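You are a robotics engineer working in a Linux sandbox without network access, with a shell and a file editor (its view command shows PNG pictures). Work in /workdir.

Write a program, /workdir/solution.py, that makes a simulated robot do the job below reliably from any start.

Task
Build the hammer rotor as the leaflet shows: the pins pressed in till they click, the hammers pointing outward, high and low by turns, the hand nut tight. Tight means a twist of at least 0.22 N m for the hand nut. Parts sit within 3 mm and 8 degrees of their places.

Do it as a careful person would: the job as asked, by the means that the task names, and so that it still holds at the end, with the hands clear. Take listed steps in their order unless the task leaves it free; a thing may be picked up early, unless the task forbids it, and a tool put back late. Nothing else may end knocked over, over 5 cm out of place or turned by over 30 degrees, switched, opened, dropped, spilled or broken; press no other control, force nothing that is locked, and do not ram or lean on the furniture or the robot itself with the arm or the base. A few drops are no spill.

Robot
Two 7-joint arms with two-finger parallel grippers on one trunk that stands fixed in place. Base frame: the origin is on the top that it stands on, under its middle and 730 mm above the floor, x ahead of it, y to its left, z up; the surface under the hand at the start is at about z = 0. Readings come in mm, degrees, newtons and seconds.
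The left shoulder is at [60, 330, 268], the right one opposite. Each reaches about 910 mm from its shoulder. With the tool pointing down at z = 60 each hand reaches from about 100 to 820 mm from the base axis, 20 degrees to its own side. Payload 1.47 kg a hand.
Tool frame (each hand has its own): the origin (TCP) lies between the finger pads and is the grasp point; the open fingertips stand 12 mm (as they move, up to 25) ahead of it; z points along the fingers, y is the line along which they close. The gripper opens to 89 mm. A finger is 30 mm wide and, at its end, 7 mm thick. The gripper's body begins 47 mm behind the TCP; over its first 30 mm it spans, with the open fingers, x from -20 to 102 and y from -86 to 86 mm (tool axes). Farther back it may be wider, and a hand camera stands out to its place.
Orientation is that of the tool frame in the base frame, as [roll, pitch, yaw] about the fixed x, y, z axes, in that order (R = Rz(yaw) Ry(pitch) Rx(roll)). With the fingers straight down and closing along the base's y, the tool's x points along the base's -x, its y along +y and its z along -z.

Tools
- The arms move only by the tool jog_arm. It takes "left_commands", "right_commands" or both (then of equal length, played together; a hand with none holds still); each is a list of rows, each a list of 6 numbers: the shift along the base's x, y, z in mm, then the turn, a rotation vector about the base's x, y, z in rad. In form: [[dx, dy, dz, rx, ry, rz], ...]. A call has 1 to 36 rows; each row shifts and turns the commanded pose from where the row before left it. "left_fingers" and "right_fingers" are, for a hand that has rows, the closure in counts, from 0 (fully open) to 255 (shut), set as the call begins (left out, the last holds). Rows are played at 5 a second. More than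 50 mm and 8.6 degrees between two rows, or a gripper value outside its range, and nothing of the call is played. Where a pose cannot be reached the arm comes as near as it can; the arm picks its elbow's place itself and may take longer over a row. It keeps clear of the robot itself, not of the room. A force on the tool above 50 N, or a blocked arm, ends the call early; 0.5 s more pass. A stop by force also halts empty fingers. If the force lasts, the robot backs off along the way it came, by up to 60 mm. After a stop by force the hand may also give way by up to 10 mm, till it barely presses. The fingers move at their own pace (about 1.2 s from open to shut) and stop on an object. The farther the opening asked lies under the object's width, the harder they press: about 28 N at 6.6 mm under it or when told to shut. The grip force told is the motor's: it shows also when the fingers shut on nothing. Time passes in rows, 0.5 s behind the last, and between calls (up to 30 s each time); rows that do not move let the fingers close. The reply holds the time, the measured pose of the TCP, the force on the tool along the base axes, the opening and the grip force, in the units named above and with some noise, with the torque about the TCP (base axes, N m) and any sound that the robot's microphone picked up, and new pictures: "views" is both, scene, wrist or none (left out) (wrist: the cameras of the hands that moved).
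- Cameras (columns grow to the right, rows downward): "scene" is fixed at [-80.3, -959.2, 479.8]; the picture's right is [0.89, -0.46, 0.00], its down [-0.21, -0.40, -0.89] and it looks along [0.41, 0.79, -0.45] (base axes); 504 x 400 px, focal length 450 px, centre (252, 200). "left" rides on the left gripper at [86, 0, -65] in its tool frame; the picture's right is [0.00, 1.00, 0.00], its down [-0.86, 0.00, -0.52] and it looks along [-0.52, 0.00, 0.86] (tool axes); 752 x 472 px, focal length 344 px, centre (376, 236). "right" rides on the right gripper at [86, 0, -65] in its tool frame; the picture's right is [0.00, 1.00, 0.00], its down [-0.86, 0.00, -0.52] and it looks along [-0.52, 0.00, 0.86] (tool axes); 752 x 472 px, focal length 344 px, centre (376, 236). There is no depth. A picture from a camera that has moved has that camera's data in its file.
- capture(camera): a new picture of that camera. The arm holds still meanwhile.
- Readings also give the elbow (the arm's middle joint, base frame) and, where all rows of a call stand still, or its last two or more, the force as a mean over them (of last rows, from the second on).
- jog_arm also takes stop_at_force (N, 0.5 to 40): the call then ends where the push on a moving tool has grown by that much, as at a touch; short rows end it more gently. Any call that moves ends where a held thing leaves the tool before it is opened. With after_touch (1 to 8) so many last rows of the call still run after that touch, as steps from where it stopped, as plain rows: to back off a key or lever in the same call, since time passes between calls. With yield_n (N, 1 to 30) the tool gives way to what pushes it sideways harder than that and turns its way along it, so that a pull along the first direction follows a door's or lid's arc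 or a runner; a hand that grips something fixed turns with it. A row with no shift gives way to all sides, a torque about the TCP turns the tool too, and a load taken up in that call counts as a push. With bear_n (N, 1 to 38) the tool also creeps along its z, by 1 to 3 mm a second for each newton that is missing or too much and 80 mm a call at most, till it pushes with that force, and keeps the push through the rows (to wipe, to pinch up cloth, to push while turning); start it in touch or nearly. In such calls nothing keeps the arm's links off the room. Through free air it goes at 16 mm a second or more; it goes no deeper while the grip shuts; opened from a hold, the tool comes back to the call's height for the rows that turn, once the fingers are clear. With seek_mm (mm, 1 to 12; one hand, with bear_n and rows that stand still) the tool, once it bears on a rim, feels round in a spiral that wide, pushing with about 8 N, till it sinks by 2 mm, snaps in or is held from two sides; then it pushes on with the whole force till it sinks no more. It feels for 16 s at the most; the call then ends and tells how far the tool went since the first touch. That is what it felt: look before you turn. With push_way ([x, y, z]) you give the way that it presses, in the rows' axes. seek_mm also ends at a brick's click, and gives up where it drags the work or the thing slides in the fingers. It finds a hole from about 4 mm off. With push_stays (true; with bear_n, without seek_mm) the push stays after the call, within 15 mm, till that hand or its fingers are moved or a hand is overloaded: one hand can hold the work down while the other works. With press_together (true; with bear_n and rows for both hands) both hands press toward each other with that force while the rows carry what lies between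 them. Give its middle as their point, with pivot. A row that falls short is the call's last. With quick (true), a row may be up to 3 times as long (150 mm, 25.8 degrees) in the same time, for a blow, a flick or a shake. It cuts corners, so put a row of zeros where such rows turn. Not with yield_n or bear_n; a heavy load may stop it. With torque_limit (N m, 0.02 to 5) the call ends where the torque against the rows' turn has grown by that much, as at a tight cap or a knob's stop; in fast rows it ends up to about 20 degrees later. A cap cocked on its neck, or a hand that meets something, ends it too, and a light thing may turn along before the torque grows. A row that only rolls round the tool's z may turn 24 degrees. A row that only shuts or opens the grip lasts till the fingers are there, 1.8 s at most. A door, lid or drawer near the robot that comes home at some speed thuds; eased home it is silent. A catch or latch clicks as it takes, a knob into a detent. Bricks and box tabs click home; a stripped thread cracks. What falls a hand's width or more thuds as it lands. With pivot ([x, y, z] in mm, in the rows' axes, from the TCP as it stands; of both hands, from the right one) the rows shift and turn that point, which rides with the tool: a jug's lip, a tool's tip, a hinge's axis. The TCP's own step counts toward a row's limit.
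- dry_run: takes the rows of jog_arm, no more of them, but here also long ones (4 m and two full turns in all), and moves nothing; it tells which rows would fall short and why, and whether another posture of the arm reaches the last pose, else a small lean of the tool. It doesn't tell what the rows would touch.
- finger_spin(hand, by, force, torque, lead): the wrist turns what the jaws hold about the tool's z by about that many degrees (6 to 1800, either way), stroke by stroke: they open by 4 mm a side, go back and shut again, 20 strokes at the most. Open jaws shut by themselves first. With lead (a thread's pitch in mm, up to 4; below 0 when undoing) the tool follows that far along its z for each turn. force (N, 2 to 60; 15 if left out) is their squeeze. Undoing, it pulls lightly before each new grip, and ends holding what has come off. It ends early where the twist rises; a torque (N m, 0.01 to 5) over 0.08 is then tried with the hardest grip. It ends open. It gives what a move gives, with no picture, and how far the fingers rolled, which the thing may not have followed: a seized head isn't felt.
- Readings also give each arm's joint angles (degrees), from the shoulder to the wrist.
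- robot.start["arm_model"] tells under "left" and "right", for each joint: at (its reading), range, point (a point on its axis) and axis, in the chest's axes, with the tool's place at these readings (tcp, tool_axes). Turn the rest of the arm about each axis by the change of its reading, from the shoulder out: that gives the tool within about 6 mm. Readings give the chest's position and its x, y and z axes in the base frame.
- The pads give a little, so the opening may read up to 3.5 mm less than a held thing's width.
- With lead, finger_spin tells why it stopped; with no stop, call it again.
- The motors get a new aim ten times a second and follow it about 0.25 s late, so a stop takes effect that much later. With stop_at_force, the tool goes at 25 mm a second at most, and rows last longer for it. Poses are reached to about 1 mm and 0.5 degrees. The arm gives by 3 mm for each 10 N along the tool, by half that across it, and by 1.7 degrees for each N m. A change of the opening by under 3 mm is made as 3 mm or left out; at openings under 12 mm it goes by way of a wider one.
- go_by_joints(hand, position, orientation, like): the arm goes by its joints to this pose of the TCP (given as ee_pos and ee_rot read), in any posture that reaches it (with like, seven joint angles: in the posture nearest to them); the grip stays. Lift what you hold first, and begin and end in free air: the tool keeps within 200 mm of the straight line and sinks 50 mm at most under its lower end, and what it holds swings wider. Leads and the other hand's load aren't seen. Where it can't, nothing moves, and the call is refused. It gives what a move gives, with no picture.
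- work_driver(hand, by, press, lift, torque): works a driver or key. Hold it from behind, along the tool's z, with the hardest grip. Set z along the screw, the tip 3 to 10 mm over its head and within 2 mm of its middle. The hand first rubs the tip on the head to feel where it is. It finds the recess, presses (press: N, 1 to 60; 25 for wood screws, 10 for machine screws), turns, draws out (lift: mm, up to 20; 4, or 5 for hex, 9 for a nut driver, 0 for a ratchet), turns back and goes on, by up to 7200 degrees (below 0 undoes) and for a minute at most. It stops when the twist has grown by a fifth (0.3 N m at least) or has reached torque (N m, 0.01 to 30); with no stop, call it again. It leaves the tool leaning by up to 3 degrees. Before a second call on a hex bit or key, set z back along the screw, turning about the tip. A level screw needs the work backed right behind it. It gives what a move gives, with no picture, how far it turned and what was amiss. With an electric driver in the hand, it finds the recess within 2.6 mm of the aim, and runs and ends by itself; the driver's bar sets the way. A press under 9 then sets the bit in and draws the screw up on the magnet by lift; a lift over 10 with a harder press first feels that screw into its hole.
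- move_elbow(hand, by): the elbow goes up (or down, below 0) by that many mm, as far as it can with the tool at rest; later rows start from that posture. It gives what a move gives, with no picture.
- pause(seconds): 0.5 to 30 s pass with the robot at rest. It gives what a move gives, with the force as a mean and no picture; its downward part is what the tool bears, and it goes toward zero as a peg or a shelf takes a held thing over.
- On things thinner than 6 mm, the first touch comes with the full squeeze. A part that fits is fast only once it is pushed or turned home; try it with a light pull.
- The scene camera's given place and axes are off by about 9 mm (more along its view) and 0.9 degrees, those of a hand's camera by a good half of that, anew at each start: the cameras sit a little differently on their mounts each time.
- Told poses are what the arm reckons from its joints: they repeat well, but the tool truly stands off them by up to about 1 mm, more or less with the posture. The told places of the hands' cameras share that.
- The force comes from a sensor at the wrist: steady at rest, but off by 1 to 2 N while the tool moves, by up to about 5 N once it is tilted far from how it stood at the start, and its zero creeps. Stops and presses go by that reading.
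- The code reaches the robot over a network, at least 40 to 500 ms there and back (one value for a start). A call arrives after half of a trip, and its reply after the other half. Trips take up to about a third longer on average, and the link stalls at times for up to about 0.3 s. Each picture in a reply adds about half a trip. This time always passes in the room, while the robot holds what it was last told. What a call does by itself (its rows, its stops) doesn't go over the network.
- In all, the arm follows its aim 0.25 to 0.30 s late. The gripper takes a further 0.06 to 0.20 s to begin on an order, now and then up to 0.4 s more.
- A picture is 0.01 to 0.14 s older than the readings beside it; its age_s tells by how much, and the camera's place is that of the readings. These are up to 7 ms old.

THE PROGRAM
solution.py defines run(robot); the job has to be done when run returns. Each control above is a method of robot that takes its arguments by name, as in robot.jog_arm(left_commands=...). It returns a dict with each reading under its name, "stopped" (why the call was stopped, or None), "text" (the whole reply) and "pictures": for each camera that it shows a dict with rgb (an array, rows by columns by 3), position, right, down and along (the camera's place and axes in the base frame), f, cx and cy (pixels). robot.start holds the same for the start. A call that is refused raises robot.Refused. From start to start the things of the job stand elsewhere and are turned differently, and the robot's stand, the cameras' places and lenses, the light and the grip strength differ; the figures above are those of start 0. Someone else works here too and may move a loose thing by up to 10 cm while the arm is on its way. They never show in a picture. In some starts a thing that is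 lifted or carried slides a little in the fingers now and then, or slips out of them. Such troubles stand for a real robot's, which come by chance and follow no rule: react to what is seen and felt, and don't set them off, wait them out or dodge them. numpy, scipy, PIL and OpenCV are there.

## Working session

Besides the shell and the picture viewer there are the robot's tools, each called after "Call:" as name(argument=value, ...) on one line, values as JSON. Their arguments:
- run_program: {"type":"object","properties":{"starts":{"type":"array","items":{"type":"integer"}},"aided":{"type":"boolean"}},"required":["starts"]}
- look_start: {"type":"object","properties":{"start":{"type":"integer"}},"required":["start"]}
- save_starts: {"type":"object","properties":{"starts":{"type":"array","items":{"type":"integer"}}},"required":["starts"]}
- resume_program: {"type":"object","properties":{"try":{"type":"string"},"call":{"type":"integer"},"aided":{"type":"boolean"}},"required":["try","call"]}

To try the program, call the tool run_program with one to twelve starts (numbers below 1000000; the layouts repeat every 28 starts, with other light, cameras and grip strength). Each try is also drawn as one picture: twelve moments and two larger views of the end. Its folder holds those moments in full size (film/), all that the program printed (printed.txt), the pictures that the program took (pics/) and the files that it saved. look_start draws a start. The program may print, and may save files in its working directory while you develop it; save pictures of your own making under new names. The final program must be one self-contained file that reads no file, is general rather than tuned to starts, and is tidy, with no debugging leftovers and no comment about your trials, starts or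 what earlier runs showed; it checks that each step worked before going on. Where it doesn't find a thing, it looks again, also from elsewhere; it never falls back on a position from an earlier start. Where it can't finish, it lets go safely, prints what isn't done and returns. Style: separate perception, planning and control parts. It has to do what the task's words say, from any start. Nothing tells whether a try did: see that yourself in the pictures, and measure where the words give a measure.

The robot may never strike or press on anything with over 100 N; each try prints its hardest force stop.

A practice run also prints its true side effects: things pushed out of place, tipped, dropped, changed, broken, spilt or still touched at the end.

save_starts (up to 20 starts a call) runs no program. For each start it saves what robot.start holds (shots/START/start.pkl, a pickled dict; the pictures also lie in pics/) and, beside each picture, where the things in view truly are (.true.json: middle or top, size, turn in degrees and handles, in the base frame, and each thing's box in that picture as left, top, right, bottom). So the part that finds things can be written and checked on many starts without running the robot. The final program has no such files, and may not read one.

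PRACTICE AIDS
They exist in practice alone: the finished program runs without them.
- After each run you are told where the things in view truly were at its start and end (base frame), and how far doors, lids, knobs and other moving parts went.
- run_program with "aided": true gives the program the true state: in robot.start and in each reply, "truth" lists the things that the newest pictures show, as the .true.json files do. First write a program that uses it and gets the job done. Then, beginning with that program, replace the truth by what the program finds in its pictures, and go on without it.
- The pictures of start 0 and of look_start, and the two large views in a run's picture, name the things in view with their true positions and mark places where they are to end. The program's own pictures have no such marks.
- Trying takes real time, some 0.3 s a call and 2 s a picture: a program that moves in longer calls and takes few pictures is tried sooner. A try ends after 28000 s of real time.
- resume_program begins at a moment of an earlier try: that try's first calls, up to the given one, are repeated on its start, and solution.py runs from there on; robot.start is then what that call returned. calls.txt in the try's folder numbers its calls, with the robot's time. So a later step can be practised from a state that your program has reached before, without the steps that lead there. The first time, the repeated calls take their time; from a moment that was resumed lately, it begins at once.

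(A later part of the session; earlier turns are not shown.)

```bash
cd /workdir; cat src/25_find.py
```

```text
FLAT = freedom((4, 4, 0), (0, 0, 5))
FREE = freedom((4, 4, 4), (15, 15, 15))
SEEN = 0.35
CLEARLY_SEEN = 0.5
COLOURS = {SHORT: "brass", LONG: "dark", NUT: "red"}
YAWS = {DISC: range(0, 90, 5), HAMMER: range(0, 180, 5), WASHER: [0], NUT: [0]}
# Tilts and heights at which a round part leans on the edge of a board.
LEANING_ON_BOARD = {SHORT: ((26, 9.3), (38, 10)), LONG: ((-72, 15),), NUT: ((18, 13),)}


def correlate(image, kernel):
    return cv2.filter2D(image.astype(np.float32), -1, kernel.astype(np.float32), borderType=cv2.BORDER_CONSTANT)


def is_table(colours):
    return (np.abs(colours[..., 1]) < 0.095) & (np.abs(colours[..., 2]) < 0.065) & (colours[..., 0] > -0.9)


class TableTop:
    """Where the table top was seen, in 2 mm cells from the corner low."""

    def __init__(self, bare, low):
        self.bare, self.low = bare, low
        wide = cv2.morphologyEx(bare.astype(np.uint8), cv2.MORPH_OPEN, np.ones((9, 9)))
        self.outline = cv2.convexHull((low + 2 * np.argwhere(wide | (not wide.any()))).astype(np.float32))

    def is_bare(self, point, radius):
        """Whether nothing but table top shows round that point."""
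        cells = ((point[:2] + grid(radius, 2)[:, :2] - self.low) / 2).round().astype(int)
        return np.all((cells >= 0) & (cells < self.bare.shape)) and self.bare[tuple(cells.T)].mean() > 0.97

    def bears(self, point):
        return cv2.pointPolygonTest(self.outline, (float(point[0]), float(point[1])), True) > 5


class Survey:
    """Several views, laid over each other on a rectangle of the table."""

    def __init__(self, views, low, high):
        self.views, self.low, self.high = views, np.array(low, float), np.array(high, float)
        self.free = [255 * view.free_of_fingers().astype(np.uint8) for view in views]

    def cell_counts(self, step):
        return tuple(int(count) for count in np.ceil((self.high - self.low) / step))

    def layers(self, step, z, image_of, reach=math.inf):
        """Yields each view, the window of cells that it covers at height z, its image there and its valid cells."""
        for view, free in zip(self.views, self.free):
            camera = view.camera
            corners = view.on_level(view.size * np.array([[0, 0], [0, 1], [1, 0], [1, 1]]), z)[:, :2]
            corners = (np.clip(corners, camera.p[:2] - reach, camera.p[:2] + reach) - self.low) / step
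            first, last = np.clip([corners.min(0), corners.max(0)], 0, self.cell_counts(step)).astype(int)
            rows, columns = map(int, last - first)
            if min(rows, columns) < 4:
                continue
            lens = np.array([[view.focal, 0, view.centre[0]], [0, view.focal, view.centre[1]], [0, 0, 1]])
            origin = (*(self.low + step * first), z) - camera.p
            warp = lens @ camera.R.T @ np.column_stack([(0, step, 0), (step, 0, 0), origin])
            flags = cv2.INTER_LINEAR | cv2.WARP_INVERSE_MAP
            image, valid = (cv2.warpPerspective(source, warp, (columns, rows), flags=flags)
                            for source in (image_of(view), free))
            yield view, tuple(map(slice, first, last)), image, cv2.erode(valid, np.ones((3, 3))) == 255

    @cached_property
    def colour_maps(self):
        """For each 2 mm cell its median colour (NaN where no view shows it), and whether any view shows table there."""
        stack = np.full((len(self.views), *self.cell_counts(2), 3), 127, np.int8)
        count, table = np.zeros(self.cell_counts(2), int), np.zeros(self.cell_counts(2), bool)
        for layer, (_, window, image, valid) in zip(stack, self.layers(2, BOARD_TOP, View.colours)):
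            layer[window][valid] = np.clip(np.round(50 * image[valid]), -126, 126)
            count[window] += valid
            table[window] |= valid & is_table(image)
        stack.sort(0)
        middle = sum(np.take_along_axis(stack, rank[None, ..., None], 0)[0] / np.float32(100)
                     for rank in ((count - 1) // 2, count // 2))
        return np.where(count[..., None] > 0, middle, np.nan), table

    @property
    def colours(self):
        return self.colour_maps[0]

    @cached_property
    def table(self):
        return TableTop(is_table(self.colours), self.low)

    def edge_map(self, z):
        """Mean edge direction of the views at height z, in 1.25 mm cells."""
        total = np.zeros((*self.cell_counts(1.25), 2), np.float32)
        count = np.full((*self.cell_counts(1.25), 1), 0.5, np.float32)
        for view, window, image, valid in self.layers(1.25, z, lambda view: view.tones, 480):
            total[window] += edge_directions(image, view.grain)[0] * valid[..., None]
            count[window] += valid[..., None]
        return total / count

    def peaks(self, score_maps, step, count, apart):
        """Yields (score, number of the map, position) of the highest peaks in a series of score maps."""
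        best, layer = np.full(self.cell_counts(step), -1, np.float32), np.zeros(self.cell_counts(step), np.uint8)
        for number, scores in enumerate(score_maps):
            layer[scores > best] = number
            np.maximum(best, scores, out=best)
        for _ in range(count):
            cell = np.unravel_index(best.argmax(), best.shape)
            yield best[cell], layer[cell], self.low + step * np.array(cell)
            cv2.circle(best, (int(cell[1]), int(cell[0])), int(apart / step), -1.0, -1)

    def outline_peaks(self, shape, rest, yaws, count):
        """Poses at which the edges that the shape shows from above are found best."""
        local, tangents = shape.edges(rest.into(rest.p + 1e5 * UP))
        heights = rest.out(local)[:, 2]
        z = np.sort(heights)[len(heights) // 2]
        keep, half = np.abs(heights - z) < 2, int(shape.extent / 1.25) + 2
        edges = cv2.split(self.edge_map(z))

        def scores(yaw):
            R = about_z(yaw) @ rest.R
            cells = tuple(((local[keep] @ R.T)[:, :2] / 1.25 + half).round().astype(int).T)
            tx, ty, _ = (tangents[keep] @ R.T).T
            kernels = np.zeros((2, 2 * half + 1, 2 * half + 1))
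            np.add.at(kernels[0], cells, (tx * tx - ty * ty) / len(tx))
            np.add.at(kernels[1], cells, -2 * tx * ty / len(tx))
            return sum(map(correlate, edges, kernels))

        return [Pose(np.array([*place, rest.p[2]]), about_z(yaws[layer]) @ rest.R)
                for score, layer, place in self.peaks(map(scores, yaws), 1.25, count, 20) if score > 0.2]

    def likeness(self, colour):
        """From 0 to 1 for each cell: how clearly it is "brass", "red", "dark", or "gleam" (a thin bright streak)."""
        light, warm, green = cv2.split(np.nan_to_num(self.colours))
        if colour == "gleam":
            brush = cv2.getStructuringElement(cv2.MORPH_ELLIPSE, (7, 7))
            return np.clip(cv2.morphologyEx(light, cv2.MORPH_TOPHAT, brush) / 0.4, 0, 1)
        if colour == "dark":
            around = cv2.medianBlur(np.clip(160 + 50 * light, 0, 255).astype(np.uint8), 41) / np.float32(50) - 3.2
            return np.clip((around - light - 0.25) / 0.9, 0, 1) * (warm < 0.08)
        return np.clip((warm - 0.1) / 0.3, 0, 1) * ((green < -0.2) if colour == "red" else (green > -0.15))

    def spots(self, colour, radius):
        """Level poses at the middles of the patches of that colour and about that radius."""
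        likeness = cv2.GaussianBlur(self.likeness(colour), (0, 0), radius / 3)
        likeness *= likeness >= cv2.dilate(likeness, np.ones((5, 5)))
        return [upright(*place, 0) for score, _, place in self.peaks([likeness], 2, 300, 14) if score > 0.15]

    def streaks(self, colour, half_length, half_width):
        """Level poses along the streaks of that colour and about that size."""
        mask, x, y = np.sqrt(self.likeness(colour)), half_length, half_width
        regions = [(mask, -x, -x / 3, -y, y), (mask, -x / 3, x / 3, -y, y), (mask, x / 3, x, -y, y),
                   (1 - 0.7 * mask, -x, x, y + 2, y + 8), (1 - 0.7 * mask, -x, x, -y - 8, -y - 2),
                   (1 - 0.7 * mask, x + 3, x + 13, -y, y), (1 - 0.7 * mask, -x - 13, -x - 3, -y, y)]
        return [pose for _, pose in self.best_rectangle(regions, range(0, 180, 6), 300, 16, step=2)]

    def best_rectangle(self, regions, yaws, count, apart, step=4):
        """Poses at which each (mask, x0, x1, y0, y1) of the regions is filled best by its mask, with their scores."""
        half = int(max(math.hypot(max(map(abs, r[1:3])), max(map(abs, r[3:]))) for r in regions) / step) + 1
        ticks = step * np.arange(-half, half + 1.0)
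        cells = np.stack([*np.meshgrid(ticks, ticks, indexing="ij"), np.zeros((len(ticks),) * 2)], -1)
        masks = [mask[::step // 2, ::step // 2] for mask, *_ in regions]

        def scores(yaw):
            x, y, _ = np.moveaxis(cells @ about_z(yaw), -1, 0)
            kernels = [(x >= x0) & (x <= x1) & (y >= y0) & (y <= y1) for _, x0, x1, y0, y1 in regions]
            return math.prod(correlate(mask, kernel / kernel.sum()) for mask, kernel in zip(masks, kernels))

        return [(score, upright(*place, 0, yaws[layer]))
                for score, layer, place in self.peaks(map(scores, yaws), step, count, apart)]

    def views_of(self, point, blockers=(), most=5):
        """The nearest views in which the point is in plain sight."""
        seeing = []
        for view, free in zip(self.views, self.free):
            pixel, eye = view.project(point), view.camera.p
            if (view.inside(pixel, 12) and free[int(pixel[1]), int(pixel[0])]
                    and not any(thing.hides([point], eye)[0] for thing in blockers if thing.shape is LEAFLET)):
                seeing.append(view)
        return sorted(seeing, key=lambda view: length(view.camera.p - point))[:most]


def find_hub(views):
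    """Rough pose of the bare hub from single views, so that the cameras need not be calibrated; or None."""
    sightings = []
    for view in views:
        middle = view.on_level(view.centre, 0)[:2]
        for spot in Survey([view], middle - 400, middle + 400).outline_peaks(FLANGE, upright(0, 0, 0), [0], 2):
            pose = best_slide([view], HUB, [spot @ upright(0, 0, 0, yaw) for yaw in range(0, 90, 3)], grid(3, 1))
            hub = hub_in_view(view, pose, 10)
            spindle = judge([view], SPINDLE, hub.pose)
            if hub.points > 200 and hub.quality > 0.45 and spindle.points > 50 and spindle.quality > 0.3:
                sightings.append((hub.quality * spindle.quality, hub.pose))
    if not sightings:
        return None
    _, best = max(sightings, key=lambda sighting: sighting[0] * sum(
        merit for merit, pose in sightings if length(pose.p - sighting[1].p) < 30))
    return upright(*best.p[:2], 0, best.yaw)


def find_boards(survey):
    """The two grey boards with their sockets, rails and pedestal."""
    unseen = 0.4 * np.isnan(survey.colours[..., 0])
    grey, table = (survey.colours[..., 1] < -0.18) + unseen, is_table(survey.colours) + unseen
    x, y = BOARD.solids[0].high[:2]
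    regions = [(grey, -x, x, -y, y)] * 2 + [(table, x, x + 16, -y, y), (table, -x - 16, -x, -y, y),
                                            (table, -x, x, y, y + 16), (table, -x, x, -y - 16, -y)]
    things = []
    for score, pose in survey.best_rectangle(regions, range(0, 180, 3), 2, 200):
        if score < 0.08:
            continue
        views = survey.views_of(pose.p, most=6)
        pose = refine(views, BOARD, pose, FLAT, reaches=(7, 4, 2.5, 1.5)).pose
        shape, pose = max(itertools.product((SOCKETS, RAILS), (pose, pose @ upright(0, 0, 0, 180))),
                          key=lambda choice: judge(views, *choice).quality)
        things += [Thing(BOARD, pose), Thing(shape, pose)] + [Thing(PEDESTAL, pose)] * (shape is RAILS)
    return things


def find_leaflet(survey, boards):
    """The leaflet's stand: a straight foot with table before it and at both ends, and a sheet rising from it."""
    colours, table = survey.colour_maps
    paper = (colours[..., 1] < -0.08).astype(np.uint8)
    for board in boards:
        corners = (board.surface()[:, 1::-1] - survey.low[::-1]) / 2
        cv2.fillConvexPoly(paper, cv2.convexHull(corners.astype(np.int32)), 0)
    w = LEAFLET_WIDTH / 2
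    regions = [(paper, 4, 40, -w, -w / 3), (paper, 4, 40, -w / 3, w / 3), (paper, 4, 40, w / 3, w),
               (table, -20, 4, -w, w), (1 - paper, -20, 4, -w, w),
               (table, 4, 40, w, w + 28), (table, 4, 40, -w - 28, -w)]
    faces = [best_slide(survey.views, SHEET, [Pose(foot.p, foot.R @ about_z(yaw) @ about_y(-LEAFLET_SLOPE))
                                              for yaw in range(-3, 4)], grid(24, 2))
             for score, foot in survey.best_rectangle(regions, range(0, 360, 3), 5, 60) if score > 0.05]
    fits = [refine(survey.views, SHEET, face, FLAT, reaches=(5, 3, 2)) for face in faces]
    return [Thing(LEAFLET, fit.pose) for fit in sorted(fits, key=lambda fit: (0.1 - fit.quality) * fit.points)[:1]]


def find_fixtures(survey):
    boards = find_boards(survey)
    return boards + find_leaflet(survey, boards)


def members(things):
    """The hub and the parts on it, in the base frame, if the rotor is among the things."""
    return [Thing(member.shape, thing.pose @ member.pose)
            for thing in things if isinstance(thing.shape, Group) for member in thing.shape.members]


def supports(things):
    """Those of the things, and of the rotor's members, that have a level top: each with the height of that top."""
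    tops = {BOARD: BOARD_TOP, RAILS: RAIL_TOP, PEDESTAL: RAIL_TOP}
    found = [(thing, tops[thing.shape]) for thing in things if thing.shape in tops]
    tops = {HUB: FLANGE_TOP, HAMMER: HAMMER.top, DISC: DISC.solids[1].z1}
    return found + [(part, round(part.pose.p[2] + tops[part.shape])) for part in members(things) if part.shape in tops]


def support_heights(points, things):
    """For each point, the height of the top that a part would lie on there."""
    flat = np.asarray(points) * [1, 1, 0]
    heights = [z * (thing.distance(flat + (z - 2) * UP) < 0) for thing, z in supports(things)]
    return np.max([flat[..., 2]] + heights, axis=0)


def lowest(shape, pose):
    return pose.out(shape.surface)[:, 2].min()


def laid(shape, spot, turns, things):
    """The part in each of the turns, on each of the tops near the spot."""
    heights = set(support_heights(spot.p + grid(shape.extent + 6, 5), things))
    poses = [Pose(spot.p * [1, 1, 0], spot.R @ R) for R in turns]
    return [pose.raised(z - lowest(shape, pose)) for pose in poses for z in heights]


def tipped(tilts, step=15):
    """Turns by each of the tilts, to sides that are about a step apart."""
    return [about_z(yaw) @ about_y(tilt) @ about_z(-yaw) for tilt in tilts
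            for yaw in np.linspace(0, 360, int(360 * math.sin(math.radians(tilt)) / step) + 1, endpoint=False)]


def usual_poses(survey, shape, things):
    """Yields groups of poses; each group holds the ways in which a part may have been laid out at one place."""
    if shape is PIN:
        for rack in (thing for thing in things if thing.shape is SOCKETS):
            yield from ([rack.pose @ upright(x, y, BOARD_TOP - PIN.bottom)] for x, y in SOCKET_PLACES)
    elif shape in COLOURS:
        boards = [thing for thing in things if thing.shape is BOARD]
        lying = [about_z(yaw) @ about_y(90) for yaw in range(0, 360 if shape is NUT else 180, 15)]
        turns = tipped((0, 180) if shape is NUT else (0,)) + lying
        for spot in survey.spots(COLOURS[shape], shape.solids[0].radius):
            ring = 20 * circle(1, 24)[0]
            downhill = -support_heights(spot.p + ring, boards) @ ring
            yield laid(shape, spot, turns, boards) + [
                Pose(spot.p + z * UP, about_z(heading(downhill)) @ about_y(tilt))
                for tilt, z in LEANING_ON_BOARD[shape] if length(downhill) > 1]
    else:
        rest = upright(0, 0, (BOARD_TOP if shape is DISC else RAIL_TOP) - shape.bottom)
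        yield from ([pose] for pose in survey.outline_peaks(shape, rest, YAWS[shape], PART_COUNTS[shape] + 3))


def fallen_poses(survey, shape, things):
    """Like usual_poses, for a part that has fallen and may lean on anything."""
    def free(spots, most=6):
        return itertools.islice((spot for spot in spots if is_free(survey, spot.p, things)), most)

    searches = []
    if shape is PIN:
        streaks = [spot @ upright(0, aside, 0)
                   for spot in free(survey.streaks("gleam", 32, 2.5)) for aside in (-4, 0, 4)]
        searches.append((streaks, [about_y(tilt) for tilt in range(50, 131, 5)]))
        searches += [(free(survey.outline_peaks(PIN, upright(0, 0, z - PIN.bottom), [0], 20)), [np.eye(3)])
                     for z in (0, BOARD_TOP)]
    if shape is HAMMER:
        angles = itertools.product((-7, 0, 7), range(-27, 28, 9), (-40, -20, 0, 20, 40, 90))
        turns = [about_z(yaw) @ about_y(pitch) @ about_x(roll) for yaw, pitch, roll in angles]
        searches.append((free(survey.streaks("dark", 28, 10)), turns))
    if shape in COLOURS:
        turns = tipped(range(0, 181 if shape is NUT else 91, 18), 18)
        searches.append((free(survey.spots(COLOURS[shape], shape.solids[0].radius), 10), turns))
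    if shape in YAWS:
        turns = tipped((0, 7, 14, 21), 7) if shape is DISC else tipped((0, 12) if shape is HAMMER else (0, 15, 30))
        for z in {0, 4, 12} | {z for _, z in supports(things)}:
            peaks = survey.outline_peaks(shape, upright(0, 0, z - shape.bottom), YAWS[shape], 4 + PART_COUNTS[shape])
            searches.append((free(peaks, 2), turns))
    return (laid(shape, spot, turns, things) for spots, turns in searches for spot in spots)


def propped_poses(survey, shape, things):
    """Like usual_poses, for the disc when it stands on its rim and leans on the rotor."""
    for hub in (part.pose.p for part in members(things) if part.shape is HUB and shape is DISC):
        views, turns = survey.views_of(hub + 40 * UP, things, most=3), [about_y(tilt) for tilt in range(22, 80, 7)]
        spots = [upright(*(hub + radius * level(bearing)), bearing)
                 for bearing in range(0, 360, 9) for radius in (70, 115)]
        tried = [slide(views, DISC, pose, grid(32, 2)) for spot in spots for pose in laid(DISC, spot, turns, [])]
        for _, pose in sorted(tried, key=lambda result: -result[0])[:6]:
            pose = refine(views, DISC, pose, FREE, reaches=(8, 5, 3)).pose
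            yield [pose @ upright(0, 0, 0, yaw) for yaw in YAWS[DISC]]


def is_free(survey, point, things):
    """Whether a place is on the table, in sight, and not taken by one of the things."""
    height = support_heights(point, things)
    over = point * [1, 1, 0] + np.outer([height + 3, height + 10], UP)
    return ((height > 0 or survey.table.bears(point)) and len(survey.views_of(over[1], things)) >= 2
            and all(thing.distance(over).min() > 0 for thing in things if thing.shape is not SOCKETS))


def along_pin(views, pose, heights, sideways=0.0):
    """Lightness, for each view, of the pin's near side at those heights on it and so far off its axis."""
    rows = []
    for view in views:
        toward = unit(pose.into(view.camera.p) * [1, 1, 0])
        points = np.outer(heights, UP) + 4.9 * toward + sideways * np.cross(UP, toward)
        rows.append(sample(view.tones, view.project(pose.out(points))[None])[0, :, 0] / TONE_UNIT)
    return np.array(rows)


def gleam(views, pose):
    """From 0 to 1: how much of a lying pin's back is brighter than both its flanks."""
    left, back, right = (np.array([along_pin(views, pose, range(-26, 27, 4), side) for side in sides])
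                         for sides in ((-6.5, -5), (-1.5, 0, 1.5), (5, 6.5)))
    return np.clip((back.max(0) - np.maximum(left.min(0), right.min(0))) / 0.2, 0, 1).mean()


def allow_for_shine(views, shape, fit):
    """A pin mirrors what is round it, so that its outline is faint; when it lies, its gleam tells more."""
    if shape is not PIN:
        return fit
    return replace(fit, quality=fit.quality * (0.6 + gleam(views, fit.pose) if fit.pose.tilt > 30 else 1.3))


def ring_down(views, pose, blockers):
    """The pose of a pin, turned end for end if need be, at which the dark snap ring shows at its foot."""
    def merit(pose):
        line = along_pin(views, pose, SNAP_RING + np.arange(-3, 3.1, 0.75))
        shade = (np.minimum(line[:, :3].max(1), line[:, -3:].max(1)) - line[:, 3:-3].min(1)).mean()
        return shade + judge(views, PIN, pose, blockers).quality

    shifts = np.outer(np.arange(-7, 7.1, 0.5), pose.R[:, 2]) * (pose.tilt > 30)
    ends = (slide(views, PIN, Pose(pose.p, pose.R @ about_x(flip)), shifts, blockers)[1] for flip in (0, 180))
    return max(ends, key=merit)


def squared(pose):
    """The nearest pose at which a part's axis is upright or level."""
    axis = pose.R[:, 2]
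    square = np.sign(axis[2]) * UP if pose.tilt < 45 else unit(axis * [1, 1, 0])
    return Pose(pose.p, turn(swing(axis, square)) @ pose.R)


def settle(views, shape, pose, blockers):
    """Fits a part freely, then sets it on the top that bears it; squarely, unless something props it up."""
    pose = refine(views, shape, pose, FREE, blockers, (3, 2, 1.5)).pose
    props = [thing for thing in blockers if thing.surface()[:, 2].max() > lowest(shape, pose) + 4.5]
    is_propped = bool(gap(Thing(shape, pose), props) < 4)
    heights = set(support_heights(pose.out(shape.surface), blockers))
    fits = []
    for R, bonus in [(squared(pose).R, 0.05)] + [(pose.R, 0.0)] * is_propped:
        foot = lowest(shape, Pose(pose.p, R))
        rise = min((z - foot for z in heights), key=abs)
        fit = refine(views, shape, Pose(pose.p + rise * (rise > -4) * UP, R), FLAT, blockers, (2, 1.5))
        fits.append((fit.quality + bonus, fit))
    fit = max(fits, key=lambda rated: rated[0])[1]
    in_socket = any(thing.shape is SOCKETS and thing.distance(fit.pose.p - 25 * UP) < 0 for thing in blockers)
    if shape is PIN and not in_socket:
        fit = judge(views, PIN, ring_down(views, fit.pose, blockers), blockers)
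    return allow_for_shine(views, shape, fit)


def overlaps(thing, others):
    """Whether the thing would stick deep in one of the others, or is one of them seen again."""
    points = np.vstack([thing.surface(), thing.pose.p])
    twins = [other for other in others + members(others) if other.shape is thing.shape]
    return (any(thing.distance(twin.pose.p) < 6 for twin in twins)
            or any(other.distance(points).min() < -3.0 or thing.distance(other.pose.p) < 1
                   for other in others if not (thing.shape is PIN and other.shape is SOCKETS)))


def sightings(survey, shape, groups, things, doubts):
    """Yields (merit, part) for the best fits in each group of poses; a place that proved wrong before counts less."""
    for poses in groups:
        if is_free(survey, poses[0].p, things):
            views = survey.views_of(poses[0].p, things)
            shifts = grid(10 if len(poses) > 1 and shape is not PIN else 2.6, 1.25)
            tried = sorted((slide(views, shape, pose, shifts) for pose in poses), key=lambda result: -result[0])
            for fit in (settle(views, shape, pose, things) for score, pose in tried[:3] if score > 0.17):
                if fit.quality > SEEN and fit.points > 50:
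                    doubt = 0.1 * sum(length(fit.pose.p - place) < 10 for place in doubts)
                    yield fit.quality * fit.points / (fit.points + 20) - doubt, Thing(shape, fit.pose)


def find_parts(survey, things, wanted, known=(), doubts=()):
    """The wanted number of loose parts of each shape; the search widens until all are seen clearly."""
    def lacks(parts, shape):
        return sum(part.shape is shape for part in parts) < wanted[shape]

    def choose(least):
        parts = []
        for merit, part in sorted(seen, key=lambda sighting: -sighting[0]):
            if merit > least and lacks(parts, part.shape) and not overlaps(part, things + parts):
                parts.append(part)
        return parts

    def last_poses(survey, shape, things):
        return [[part.pose] for part in known if part.shape is shape]

    seen, clear = [], []
    for search, shape in itertools.product((last_poses, usual_poses, fallen_poses, propped_poses), wanted):
        if lacks(clear, shape):
            seen += sightings(survey, shape, search(survey, shape, things + clear), things + clear, doubts)
            clear = choose(CLEARLY_SEEN)
    return choose(-math.inf)


def track(views, thing, blockers=(), radius=12):
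    """Fit of a thing that is looked for on its support, within radius of where it was."""
    shifted = best_slide(views, thing.shape, [thing.pose], grid(radius, 1), blockers)
    stayed, moved = (allow_for_shine(views, thing.shape, refine(views, thing.shape, pose, FLAT, blockers, (5, 3, 1.5)))
                     for pose in (thing.pose, shifted))
    return moved if moved.quality > stayed.quality + 0.06 else stayed


def find_rotor(survey, rotor):
    """Fit of the partly built rotor, wherever the survey shows it; its spindle tells it from the loose disc."""
    def merit(fit):
        views = survey.views_of(fit.pose.p + 40 * UP, most=3)
        spindle = judge(views, SPINDLE, fit.pose, [Thing(rotor.shape, fit.pose)])
        change = length(fit.pose.p - rotor.pose.p) / 2000 + abs(wrap(fit.pose.yaw - rotor.pose.yaw)) / 9000
        return (fit.quality + 0.5 * spindle.quality) * (fit.points > 200) - change

    plate = next((member for member in rotor.shape.members if member.shape is DISC), Thing(FLANGE, upright(0, 0, 0)))
    fits = [track(survey.views_of(rotor.pose.p + 40 * UP, most=3), rotor)]
    for spot in survey.outline_peaks(plate.shape, plate.pose, [0], 3):
        views = survey.views_of(spot.p, most=3)
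        pose = best_slide(views, rotor.shape, [upright(*spot.p[:2], 0, yaw) for yaw in range(0, 180, 3)], grid(3, 1))
        fits += [refine(views, rotor.shape, pose @ upright(0, 0, 0, quarter), FLAT) for quarter in (0, 90, 180, 270)]
    return max(fits, key=merit)


def find_load(view, load, blockers):
    """Fit, in the tool frame, of the held part; the farther it seems to have slid, the plainer that has to be."""
    start, y = view.tool @ load.pose, view.tool.R[:, 1]
    x, pads = unit(np.cross(y, UP)), view.tool.out([0, 0, fingertip(view.opening) - 6])

    def slip(fit):
        across = (fit.pose.p - start.p) @ np.cross(y, unit(start.p - view.camera.p))
        return abs(across), math.degrees(length(swing(fit.pose.R[:, 2], start.R[:, 2])))

    def merit(fit):
        return (fit.quality - 0.3) * min(fit.points / max(stayed.points, 1), 1) - 0.008 * sum(slip(fit))

    basis = freedom((0.3, 0.5, 2), (1, 3, 1), np.column_stack([x, y, UP]))
    stayed, fits = refine([view], load.shape, start, basis, blockers), []
    for angle in range(-32, 33, 8):
        R = turn(math.radians(angle) * y)
        pivoted = Pose(pads + R @ (start.p - pads), R @ start.R)
        _, pose = slide([view], load.shape, pivoted, grid(10, 0.7, x / 12, UP), blockers)
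        fits.append(refine([view], load.shape, pose, basis, blockers))
    moved = max(fits, key=merit)
    fit = moved if merit(moved) > merit(stayed) + 0.06 else stayed
    shift, angle = slip(fit)
    return replace(fit, pose=view.tool.inverse() @ fit.pose if shift > 1.3 or angle > 4.5 else load.pose)


def find_seated(views, part, rotor):
    """Fit, in the hub's frame, of a part on its seat; a hammer may have swung and sagged on its pin."""
    pose, others = rotor.pose @ part.pose, [rotor]
    if part.shape is HAMMER:
        tried = [(slide(views, HAMMER, swung(pose, angle, sag), grid(1, 1), others), abs(angle))
                 for angle in range(-110, 111, 2) for sag in (0, 4, 8)]
        (_, pose), _ = max(tried, key=lambda trial: trial[0][0] - min(trial[1], 30) / 400)
    elif part.shape is NUT:
        pose = best_slide(views, NUT, [pose.raised(dz) for dz in np.arange(0, 12, 0.5)], grid(1, 1), others)
    fit = refine(views, part.shape, pose, freedom((1, 1, 2), (3, 3, 4), pose.R), others, (5, 3, 1.5))
    return replace(fit, pose=rotor.pose.inverse() @ fit.pose)
```

```bash
cd /workdir; grep -n "^def \|^class \|    def " src/30_planning.py; sed -n '/^def best_release/,/^def plan_push/p' src/30_planning.py; cat t38.py; cat dev.py
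```

```text
18:class Seat:
25:def leaflet_steps():
27:    def on_pin(k, shape, foot, label, outward=0.0):
46:class World:
49:    def __init__(self, shoulders):
59:    def things(self, but=()):
62:    def floors(self):
66:    def obstacles(self, but=()):
71:    def loose(self, shape):
74:    def floor_gap(self, thing):
77:    def missing(self, shape):
80:    def askew(self, limit=5.0):
85:    def has_failed(self, hand, tool):
90:    def rotor_shape(self, but=None):
94:    def rotor_without(self, seat):
97:    def mount(self, seat, pose):
102:class Kinematics:
105:    def __init__(self, model, chest):
111:    def chain(self, angles):
121:    def elbow(self, tool):
124:    def bearing(self, point):
127:    def radius(self, point):
130:    def solve(self, tool):
146:    def posture(self, tool, fixtures=()):
158:    def roll_between(self, start, goal):
167:def line(start, goal, step=40.0):
174:def sweep(kinematics, start, goal, round_shoulder):
189:def drawn_back(tool, by=HOVER):
193:def hand_shape(opening, load=None):
198:def overhead(hand, tool):
203:def route(world, kinematics, start, goal, hand, back=0.0):
222:def routes(world, kinematics, start, goal, hand):
228:def side_up(shape, pose):
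241:class Grasp:
250:    def hover(self):
254:    def in_and_out(self):
259:def straight_grasps(part):
280:def closing_lines(shape, pose):
299:def leaning_grasps(world, part):
327:def fit_fingers(world, part, grasp):
345:def with_room(world, part, options):
356:def entry_height(seat):
362:def tool_at_seat(world, seat, spin, inhand):
366:def over_seat(tool, seat):
371:def choose_spin(world, kinematics, seat, inhand, wrist):
391:def reachable(world, kinematics, tool):
397:def plan_fetch(world, hands, part, seat):
422:def best_release(shape, inhand, width):
438:def free_spots(world, kinematics, shape, near, but=()):
466:def plan_set_down(world, kinematics, load, width, start, but=()):
488:def plan_restage(world, hands, part):
509:def ways_out(world, part):
522:def plan_push(world, hands, part):
524:    def is_free(tool, backs=(0,), others=None):
547:def plan_swing(world, kinematics, seat, goal):
562:def turned(tool, centre, angle):
567:def free_turn(world, kinematics, tool, opening, centre, most):
569:    def is_free(angle):
577:def plan_stroke(world, kinematics, nut):
583:    def is_free(tool):
591:def plan_views(world, kinematics, point, distance, count, slant=30, skew=0):
613:def survey_poses(kinematics, second_look):
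625:def rest_pose(kinematics):
def best_release(shape, inhand, width):
    """How to set a held part down: cost, the tool's lean, the part's height, and whether it ends upright."""
    fingers, options = finger_shape(width).surface, []
    exact = math.degrees(math.atan2(inhand.R[0, 2], -inhand.R[2, 2]))
    for lean in (*range(-55, 56, 5), wrap(exact, 180)):
        R = FINGERS_DOWN @ about_y(lean)
        pose = side_up(shape, Pose(np.zeros(3), R @ inhand.R))
        stands = pose.R[2, 2] > 0 and pose.tilt < TIPPING[shape] + 1.5
        if abs(lean) <= 56 and (stands or pose.tilt > 86):
            foot = -pose.out(shape.surface)[:, 2].min()
            fall = max(0.0, 0.8 - ((fingers - inhand.p) @ R[2]).min() - foot)
            if fall < (3.0 if TIPPING[shape] or not stands else 0.8):
                options.append((2 * fall + pose.tilt / 10 * stands + (lean / 25) ** 2, lean, foot + fall, stands))
    return min(options, key=lambda option: option[0] + 100 * (not option[3]), default=None)


def free_spots(world, kinematics, shape, near, but=()):
    """Places with room to set a part down and to take it up again, the handiest first."""
    if shape is PIN:
        for rack in (thing for thing in world.fixtures if thing.shape is SOCKETS):
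            for point in rack.pose.out([(x, y, BOARD_TOP) for x, y in SOCKET_PLACES]):
                if all(part.distance(point + 20 * UP) > 8 for part in world.parts if part not in but):
                    yield point
        return
    points = np.append(kinematics.shoulder[:2], 0) + grid(560, 20)
    points = points[(points[:, 0] > 190) & (np.linalg.norm(points[:, :2] - kinematics.shoulder[:2], axis=1) > 270)]
    room = np.full(len(points), 90.0)
    for thing in world.things(but):
        if thing.shape is BOARD:
            beyond = (np.abs(thing.pose.into(points)[:, :2]) - BOARD.solids[0].high[:2]).max(1)
            points[beyond < 0, 2] = BOARD_TOP
            room = np.minimum(room, np.abs(beyond) + 15)
        else:
            room = np.minimum(room, thing.distance(points * [1, 1, 0] + 14 * UP) - 40 * (thing is world.rotor))
    cost = np.linalg.norm(points - near, axis=1) + 0.5 * np.linalg.norm(points - world.rotor.pose.p, axis=1) - 6 * room
    taken = []
    for k in np.argsort(cost):
        point = points[k]
        if (room[k] > shape.extent + 28 and all(length(point - other) > 45 for other in taken)
                and (point[2] > 0 or world.table.is_bare(point, shape.extent + 15))):
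            taken.append(point)
            yield point


def plan_set_down(world, kinematics, load, width, start, but=()):
    """Yields tool poses at which a held part rests on a free spot."""
    if not (release := best_release(load.shape, load.pose, width)):
        return
    _, lean, height, stands = release
    hand, wrist = hand_shape(width + 16), kinematics.solve(start)[0][6]
    spots = free_spots(world, kinematics, load.shape if stands or load.shape is not PIN else HAMMER, start.p, but)
    for spot in itertools.islice(spots, 8):
        options = []
        for yaw in range(0, 360, 15):
            R = about_z(yaw) @ FINGERS_DOWN @ about_y(lean)
            tool = Pose(spot + height * UP - R @ load.pose.p, R)
            if (angles := kinematics.posture(tool, world.fixtures)) is not None:
                options.append((abs(angles[4]) / 20 + abs(angles[5] - 80) / 25 + abs(angles[6] - wrist) / 90
                                + max(abs(angles[6]) - 120, 0) / 10, tool))
        for _, tool in sorted(options, key=lambda option: option[0]):
            ways = (tool, tool.raised(40), drawn_back(tool, 40))
            if (all(gap(Thing(hand, pose), world.obstacles(but), 10) > 6 for pose in ways)
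                    and world.floor_gap(Thing(hand, tool)) > 0 and reachable(world, kinematics, tool)):
                yield tool


def plan_restage(world, hands, part):
    """Yields (hand, grasp), best first, with which the part can be set down better than it lies."""
    options = []
    for grasp in leaning_grasps(world, part):
        if release := best_release(part.shape, grasp.inhand, grasp.width):
            for hand in hands:
                outward = level(hand.kinematics.bearing(part.pose.p))
                wrist = hand.kinematics.radius(grasp.tool.out([0, 0, -247]))
                strain = 6 * abs(np.cross(outward, grasp.tool.R[:, 2])[2]) + ((wrist - 450) / 150) ** 2
                if 170 < wrist < 725:
                    options.append((grasp.cost + release[0] + 100 * (not release[3]) + strain, hand, grasp))
    for _, hand, grasp in sorted(options, key=lambda option: option[0]):
        if (not world.has_failed(hand, grasp.tool) and reachable(world, hand.kinematics, grasp.tool)
                and (grasp := fit_fingers(world, part, grasp))):
            load = Thing(part.shape, grasp.inhand)
            spots = itertools.islice(plan_set_down(world, hand.kinematics, load, grasp.width, grasp.tool, [part]), 3)
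            lifted, shape = grasp.tool.raised(LIFT), hand_shape(grasp.width, load)
            if any(any(routes(world, hand.kinematics, lifted, tool.raised(LIFT), shape)) for tool in spots):
                yield hand, grasp


def ways_out(world, part):
    """Yields (room won, heading) for the level directions in which a part can slide into the open."""
    obstacles = world.obstacles([part])
    before = gap(part, obstacles, 40)
    for bearing in range(0, 360, 15):
        poses = [part.pose.shifted(share * PUSH * level(bearing)) for share in (0.2, 0.4, 0.7, 1)]
        rooms = [gap(Thing(part.shape, pose), obstacles, 40) for pose in poses]
        if (min(rooms) > min(before, 2) - 1.5 and rooms[-1] > min(before + 5, 35)
                and all(gap(Thing(part.shape, pose.raised(4)), world.floors()) > -2.5 for pose in poses)
                and (support_heights(poses[-1].p, world.fixtures) > 0 or world.table.bears(poses[-1].p))):
            yield rooms[-1] - before, bearing


def plan_push(world, hands, part):
from dev import *
v=list(loadrun(sys.argv[1]).values())[0]; l=v.load
print([(t['centre'],t.get('tilt')) for t in v.truth if t['name'].endswith(l.shape.name)], l.pose.p)
save([draw(v,[],l.pose.p-15*UP,70,500),draw(v,[l],l.pose.p-15*UP,70,500)],2)
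for dz in range(6,-28,-2):
    f=judge([v],l.shape,l.pose.raised(dz)); print(dz,'%.2f %d'%(f.quality,f.points),end='; ')
import glob,sys,time
from data import *
for f in sorted(glob.glob('/workdir/src/*.py')): exec(compile(open(f).read(),f,'exec'),globals())
np.set_printoptions(precision=2,suppress=True,linewidth=200)
def mkview(l,mounts):
    h=l['h']; r=l['read']
    return View(l['pic'],mounts[h],Pose(np.array(r[h+'_ee_pos']),Rotation.from_euler('xyz',r[h+'_ee_rot'],degrees=True).as_matrix()),r[h+'_grip_width'])
def draw(view,things,centre=None,r=100,size=400,blockers=(),gain=1.3):
    if centre is None: c=np.array([376,236]); w,h=376,236; k=size/752
    else: c=view.project(np.array(centre,float)).round(); w=h=r; k=size/(2*r)
    M=np.array([[k,0,-k*(c[0]-w)],[0,k,-k*(c[1]-h)]],float)
    im=cv2.warpAffine(np.clip(view.rgb*gain,0,255).astype('uint8'),M,(int(2*w*k),int(2*h*k)),flags=cv2.INTER_CUBIC)
    for t in things:
        _,px,_=view.outline(t.shape,t.pose,[b for b in blockers if b is not t])
        for p in px@M[:,:2].T+M[:,2]: cv2.circle(im,tuple(np.round(p).astype(int).tolist()),1 if k>1.5 else 0,(0,255,0),-1)
    return im
def save(ims,cols,f='v/a.png'):
    ims=list(ims)
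    while len(ims)%cols: ims.append(ims[0]*0)
    Image.fromarray(np.vstack([np.hstack(ims[i:i+cols]) for i in range(0,len(ims),cols)])).save('/workdir/'+f)
def loadcal(s):
    import os
    L,T=load(s); M={h:Mount() for h in('left','right')}
    for l in L: l['v']=mkview(l,M)
    f=f'/workdir/v/cal{s}.pkl'
    if os.path.exists(f):
        for h,(p,R,k) in pickle.load(open(f,'rb')).items(): M[h].error=Pose(p,R); M[h].known=k
    else:
        for h in M:
            ls=[l for l in L if l['tag']=='calib' and l['h']==h]
            t=[t for t in ls[-1]['truth'] if t['name']=='rotor hub'][0]
            ls=[l for l in ls if l['truth'][0]['centre']==t['centre']]
            g=upright(*t['centre'][:2],0,t['yaw'])
            ls+=[l for l in L if l['tag']=='survey' and l['h']==h and l['truth'][0]['centre']==t['centre'] and len(l['v'].outline(HUB,g)[0])>220 and hub_in_view(l['v'],g).quality>.6]
            t0=time.time(); p=calibrate([l['v'] for l in ls],upright(*t['centre'][:2],0,t['yaw']))
            if p is None: print(s,h,len(ls),M[h].error.p,np.degrees(rotvec_of(M[h].error.R)),None if p is None else (p.p[:2]-t['centre'][:2],round(wrap(p.yaw-t['yaw']),2),np.array([judge([l['v']],HUB,p).quality for l in ls])),round(time.time()-t0,1))
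        pickle.dump({h:(M[h].error.p,M[h].error.R,M[h].known) for h in M},open(f,'wb'))
    return L,T
SH={'hammer pin':PIN,'long spacer':LONG,'short spacer':SHORT,'mill hammer':HAMMER,'rotor disc':DISC,'rotor washer':WASHER,'hand nut':NUT,'rotor hub':HUB}
def world(s):
    N={v.name:v for v in globals().values() if isinstance(v,Shape)}
    return [Thing(N[n],Pose(p,R)) for n,p,R in pickle.load(open(f'/workdir/v/world{s}.pkl','rb'))]
def loadrun(prefix,which=None):
    D=sorted(glob.glob(f'/workdir/runs/{prefix}*'))[-1]
    R=pickle.load(open(D+'/rec.pkl','rb'))['rec']; V=[r for r in R if r['tag']=='view']
    fs=[f for f in sorted(glob.glob(D+'/pics/*.png') or glob.glob(D.replace('/runs/','/keep/')+'/*.png'),key=lambda f:int(f.split('/')[-1].split('_')[0])) if '/000_' not in f][-len(V):]
    N={v.name:v for v in globals().values() if isinstance(v,Shape)}
    P=lambda p,R: Pose(np.array(p),np.array(R)); t=lambda x: Thing(N[x[0]],P(*x[1:]))
    M={h:Mount() for h in('left','right')}
    for h in M: p,Rm,k,*_=R[-1]['state']['hands'][h]; M[h].error=P(p,Rm); M[h].known=k
    out={}
    for r,f in zip(V,fs):
        if which is not None and r['n'] not in which: continue
        r['pic']['rgb']=np.array(Image.open(f).convert('RGB')); v=View(r['pic'],M[r['side']],Pose(*r['tool']),r['opening']); d=r['state']
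        v.side=r['side']; v.file=f; v.rgb=r['pic']['rgb']; v.truth=r.get('truth'); v.parts=[t(x) for x in d['parts']]; v.fixtures=[t(x) for x in d['fixtures']]
        v.rotor=Thing(Group('rotor',[t(x) for x in d['members']]),P(*d['rotor'][1:])) if d['rotor'] else None
        l=d['hands'][v.side][4]; v.load=l and Thing(N[l[0]],v.tool@P(*l[1:])); v.things=[x for x in v.parts+v.fixtures[3:]+[v.rotor,v.load] if x]
        out[r['n']]=v
    return out
class FakeRobot:
    Refused=RuntimeError
    def __init__(s,start): s.start=start
def loadjob(prefix,call):
    """Job with the state that a run had at that call."""
    D=sorted(glob.glob(f'/workdir/runs/{prefix}*'))[-1]
    R=pickle.load(open(D+'/rec.pkl','rb')); r=[r for r in R['rec'] if r['n']<=call][-1]
    src=open('/workdir/dbg.py').read(); g=globals()
    g['_SHAPES']={v.name:v for v in list(g.values()) if isinstance(v,Shape)}
    exec(src[src.index('class _Bare'):src.index('_REC = []')],g)
    job=Job(FakeRobot(R['start'])); restore(job,r['state'])
    for h in job.hands: h.aim=h.pose=rest_pose(h.kinematics)
    return job
```

```bash
cd /workdir; cat dbg.py full.py look.py mk.py keep.sh lg; ls runs | tail -30; ls keep
```

```text
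# ---- development harness ----
import pickle, time, base64, traceback, re
np.set_printoptions(precision=2, suppress=True, linewidth=200)
_SHAPES = {v.name: v for v in list(globals().values()) if isinstance(v, Shape)}
_LOG = open('log.txt', 'w')
_print = print
def log(*a):
    _print(*a, file=_LOG, flush=True)
def print(*a):
    log('##', *a); _print(*a)

class Logged:
    def __init__(self, robot):
        self._r, self.start, self.Refused, self.n = robot, robot.start, robot.Refused, 0
    def __getattr__(self, name):
        f = getattr(self._r, name)
        def call(**kw):
            r = f(**kw); self.n += 1
            if r.get('pictures') and 'truth' in r: _TRUTH[:] = r['truth']
            side = kw.get('hand') or ('left' if 'left_commands' in kw else 'right' if 'right_commands' in kw else self.__dict__.get('last', 'left'))
            self.last = side
            args = {k: (len(v) if 'commands' in k else v) for k, v in kw.items() if k not in ('like', 'position', 'orientation')}
            if name == 'dry_run':
                if 'fall short' in r['text']: log(self.n, name, args, r['text'][:400])
            else:
                extra = [l for l in r['text'].split('\n') if not re.match(r'(time|left_|right_|chest|left joints|right joints)', l)]
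                log(self.n, 't%.0f cpu%.0f' % (r.get('time', -1), time.process_time()), name, args, r.get(side + '_ee_pos'), r.get(side + '_ee_rot'), 'F', r.get(side + '_force'), 'T', r.get(side + '_torque'),
                    'w', r.get(side + '_grip_width'), r.get(side + '_finger_force'), 'q', np.round(r.get(side + '_joint angles')).astype(int).tolist(), 'ez%d' % r[side + '_elbow'][2], 'STOP' if r['stopped'] else '', '|', ' '.join(extra).replace("; the commanded pose now lies on the row's line, as far along as the tool got", '').replace('the force on the tool changed by as much as was asked', 'asked force')[:500])
            return r
        return call

def dump(job):
    w = job.world
    t = lambda x: (x.shape.name, x.pose.p.tolist(), x.pose.R.tolist())
    return dict(fixtures=[t(x) for x in w.fixtures], parts=[t(x) for x in w.parts], rotor=t(w.rotor) if w.rotor else None,
                members=[t(x) for x in w.rotor.shape.members] if w.rotor else [],
                mounted={s.label: (p.p.tolist(), p.R.tolist()) for s, p in w.mounted.items()}, clicked=[s.label for s in job.clicked], tight=job.tight,
                hands={h.side: (h.mount.error.p.tolist(), h.mount.error.R.tolist(), h.mount.known, h.parked, t(h.load) if h.load else None, h.load_width) for h in job.hands})

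class _Bare:
    def is_bare(self, p, r): return 150 < p[0] < 620

def restore(job, d):
    w = job.world
    P = lambda p, R: Pose(np.array(p), np.array(R))
    t = lambda x: Thing(_SHAPES[x[0]], P(*x[1:]))
    w.fixtures, w.parts = [t(x) for x in d['fixtures']], [t(x) for x in d['parts']]
    S = {s.label: s for s in job.seats}
    w.mounted = {S[k]: P(*v) for k, v in d['mounted'].items()}
    w.rotor = Thing(w.rotor_shape(), P(*d['rotor'][1:])) if d['rotor'] else None
    w.table = _Bare()
    job.clicked, job.tight = {S[k] for k in d['clicked']}, d['tight']
    for h in job.hands:
        p, R, k, parked, load, h.load_width = d['hands'][h.side]
        h.mount.error, h.mount.known, h.parked, h.load = P(p, R), k, parked, t(load) if load else None

_REC = []
_TRUTH = []
def mark(job, tag=''):
    _REC.append(dict(n=job.hands[0].robot.n, tag=tag, state=dump(job)))
    log('== mark', job.hands[0].robot.n, tag, 'cpu%.0f wall%.0f' % (time.process_time(), time.time() - _T0))
_T0 = time.time()

def spy(name, after, owner=None):
    f = getattr(owner, name) if owner else globals()[name]
    def g(*a, **k):
        r = f(*a, **k)
        try: after(r, *a, **k)
        except Exception: log(traceback.format_exc())
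        return r
    setattr(owner, name, g) if owner else globals().__setitem__(name, g)
def _d(a, b): return '%s %s' % ((a.p - b.p).round(1), np.degrees(rotvec_of(a.R @ b.R.T)).round(1))
def _q(f): return 'q%.2f n%d' % (f.quality, f.points)
def _true(name, p):
    c = [t for t in _TRUTH if t['name'].endswith(name)]
    if not c: return ''
    t = min(c, key=lambda t: length(np.array(t['centre']) - p))
    return 'TRUE-est %s y%s T%s' % ((np.array(t['centre']) - p).round(1), t.get('yaw'), t.get('tilt'))
spy('track', lambda r, v, t, *a, **k: log('  # track', t.shape.name, _d(r.pose, t.pose), _q(r), _true('hub' if t.shape.name == 'rotor' else t.shape.name, r.pose.p + 53 * UP * (t.shape.name == 'rotor'))))
spy('find_load', lambda r, v, l, *a: log('  # load', _d(r.pose, l.pose), _q(r), _true(l.shape.name, (v.tool @ r.pose).p)))
spy('find_seated', lambda r, v, s, w: log('  # seated', s.shape.name, round(s.pose.yaw), _d(s.pose.inverse() @ r.pose, upright(0, 0, 0)), _q(r)))
spy('find_rotor', lambda r, s, t: log('  # find_rotor', _d(r.pose, t.pose), _q(r)))
spy('find_hub', lambda r, v: log('  # find_hub', r and r.p))
spy('calibrate', lambda r, v, g: log('  # calibrate', len(v), r and _d(r, g), v[0].mount.error.p, [round(judge([x], HUB, r or g).quality, 2) for x in v]))
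spy('find_parts', lambda r, s, th, *a: log('  # parts', *['%s %s%s q%.2f;' % (p.shape.name[:5], ','.join('%.0f' % c for c in p.pose.p), ' T%d' % p.pose.tilt * int(p.pose.tilt > 1), judge(s.views_of(p.pose.p, th), p.shape, p.pose, th).quality) for p in sorted(r, key=lambda p: p.shape.name)]))
spy('read_table', lambda r, lo, v: log('  # fixtures', [(t.shape.name, t.pose.p.round().tolist(), round(t.pose.yaw)) for t in lo.world.fixtures[3:]]), Lookout)
spy('push_free', lambda r, j, p: log('  # push', p.shape.name, p.pose.p.round(), r), Job)
spy('swing_hammer', lambda r, j, s, *a: log('  # swing', s.label, a, r), Job)
spy('peck', lambda r, h, t, e: log('  # pecked', (h.pose.p - t.p).round(1)))
spy('go_to_part', lambda r, j, s, ps: log('  # no plan', s.label) if not r else log('  # plan', s.label, r[0].side, r[1].pose.p.round(), 'T%d' % r[1].pose.tilt, 'direct' if r[3] else 'RESTAGE', 'lean%d' % r[2].tool.tilt, r[2].inhand.p, 'cost%.1f' % r[2].cost), Job)
spy('lower_onto', lambda r, h, t, e, n: log('  # lowered', r, (h.pose.p - t.p).round(1), 'entry', round(e, 1)))
spy('persist', lambda r, j, label, *a: mark(j, 'done ' + label), Job)
spy('fetch', lambda r, j, s: mark(j, 'holding ' + s.label), Job)
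spy('set_down', lambda r, j, h: mark(j, 'set down'), Job)
_recover = Job.recover
def _rec(job, seat): mark(job, 'recover'); _recover(job, seat)
Job.recover = _rec

def run(robot):
    robot = Logged(robot)
    robot.n = OFFSET
    job = Job(robot)
    init = View.__init__
    def recording(self, picture, mount, tool, opening):
        init(self, picture, mount, tool, opening)
        _REC.append(dict(n=robot.n, tag='view', side=[h.side for h in job.hands if h.mount is mount][0], pic={k: v for k, v in picture.items() if k != 'rgb'},
                         tool=(tool.p, tool.R), opening=opening, state=dump(job), truth=list(_TRUTH)))
    View.__init__ = recording
    try:
        if STATE:
            restore(job, STATE); job.lookout.get_bearings = lambda: None
        main(job)
    except Exception:
        print(traceback.format_exc())
    mark(job, 'end')
    import resource; log('maxrss', resource.getrusage(resource.RUSAGE_SELF).ru_maxrss // 1024)
    pickle.dump(dict(rec=_REC, start={**{k: v for k, v in robot.start.items() if k != 'pictures'}, 'arm_model': ARM_MODEL or robot.start['arm_model']}), open('rec.pkl', 'wb'))
def main(job):
    try:
        job.build(); print('built')
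    except Mishap as m:
        print(m, job.undone())
    job.clear_hands()
def main(job):
    for h in job.hands:
        if h.load: h.look()
"""mk.py final | mk.py exp.py [run_folder call]  -> solution.py"""
import sys,glob,pickle
s=''.join(open(f).read() for f in sorted(glob.glob('/workdir/src/*.py')))
if sys.argv[1]!='final':
    st=arm=None; off=0
    if len(sys.argv)>2:
        R=pickle.load(open(glob.glob(f'/workdir/runs/{sys.argv[2]}*')[0]+'/rec.pkl','rb')); off=int(sys.argv[3])
        r=[r for r in R['rec'] if r['n']<=off][-1]; st=r['state']; print('state',r['n'],r['tag']); arm=R['start']['arm_model']
        s=s.replace('robot.start["arm_model"]','ARM_MODEL')
    s+=open('/workdir/dbg.py').read()+'\nSTATE = %r\nARM_MODEL = %r\nOFFSET = %d\n'%(st,arm,off)+open(sys.argv[1]).read()
open('/workdir/solution.py','w').write(s); compile(s,'s','exec')
#!/bin/bash
# keep.sh prefix : copy pictures of runs to keep/ (runs/*/pics vanish on restart)
for d in /workdir/runs/$1*; do n=$(basename $d); mkdir -p /workdir/keep/$n; cp -rn $d/pics/*.png /workdir/keep/$n/; done
#!/bin/bash
# lg [run-prefix] : compact log of a run (default newest)
d=$(ls -d /workdir/runs/${1}* | tail -1)
sed -E "s/ cpu[0-9]+//; s/'(left|right)_commands': /\1 /; s/'(left|right)_fingers': /f/; s/jog_arm //; s/ q \[[^]]*\]//; s/'//g; s/, / /g" $d/log.txt
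024_start157
024_start158
024_start159
024_start160
024_start165
025_start160
025_start196
025_start197
025_start199
025_start200
025_start201
025_start217
025_start218
025_start219
025_start220
025_start222
025_start223
026_start280
026_start281
026_start282
026_start283
026_start284
026_start285
026_start286
026_start287
026_start288
026_start289
026_start290
026_start291
027_start282
027_start282
```

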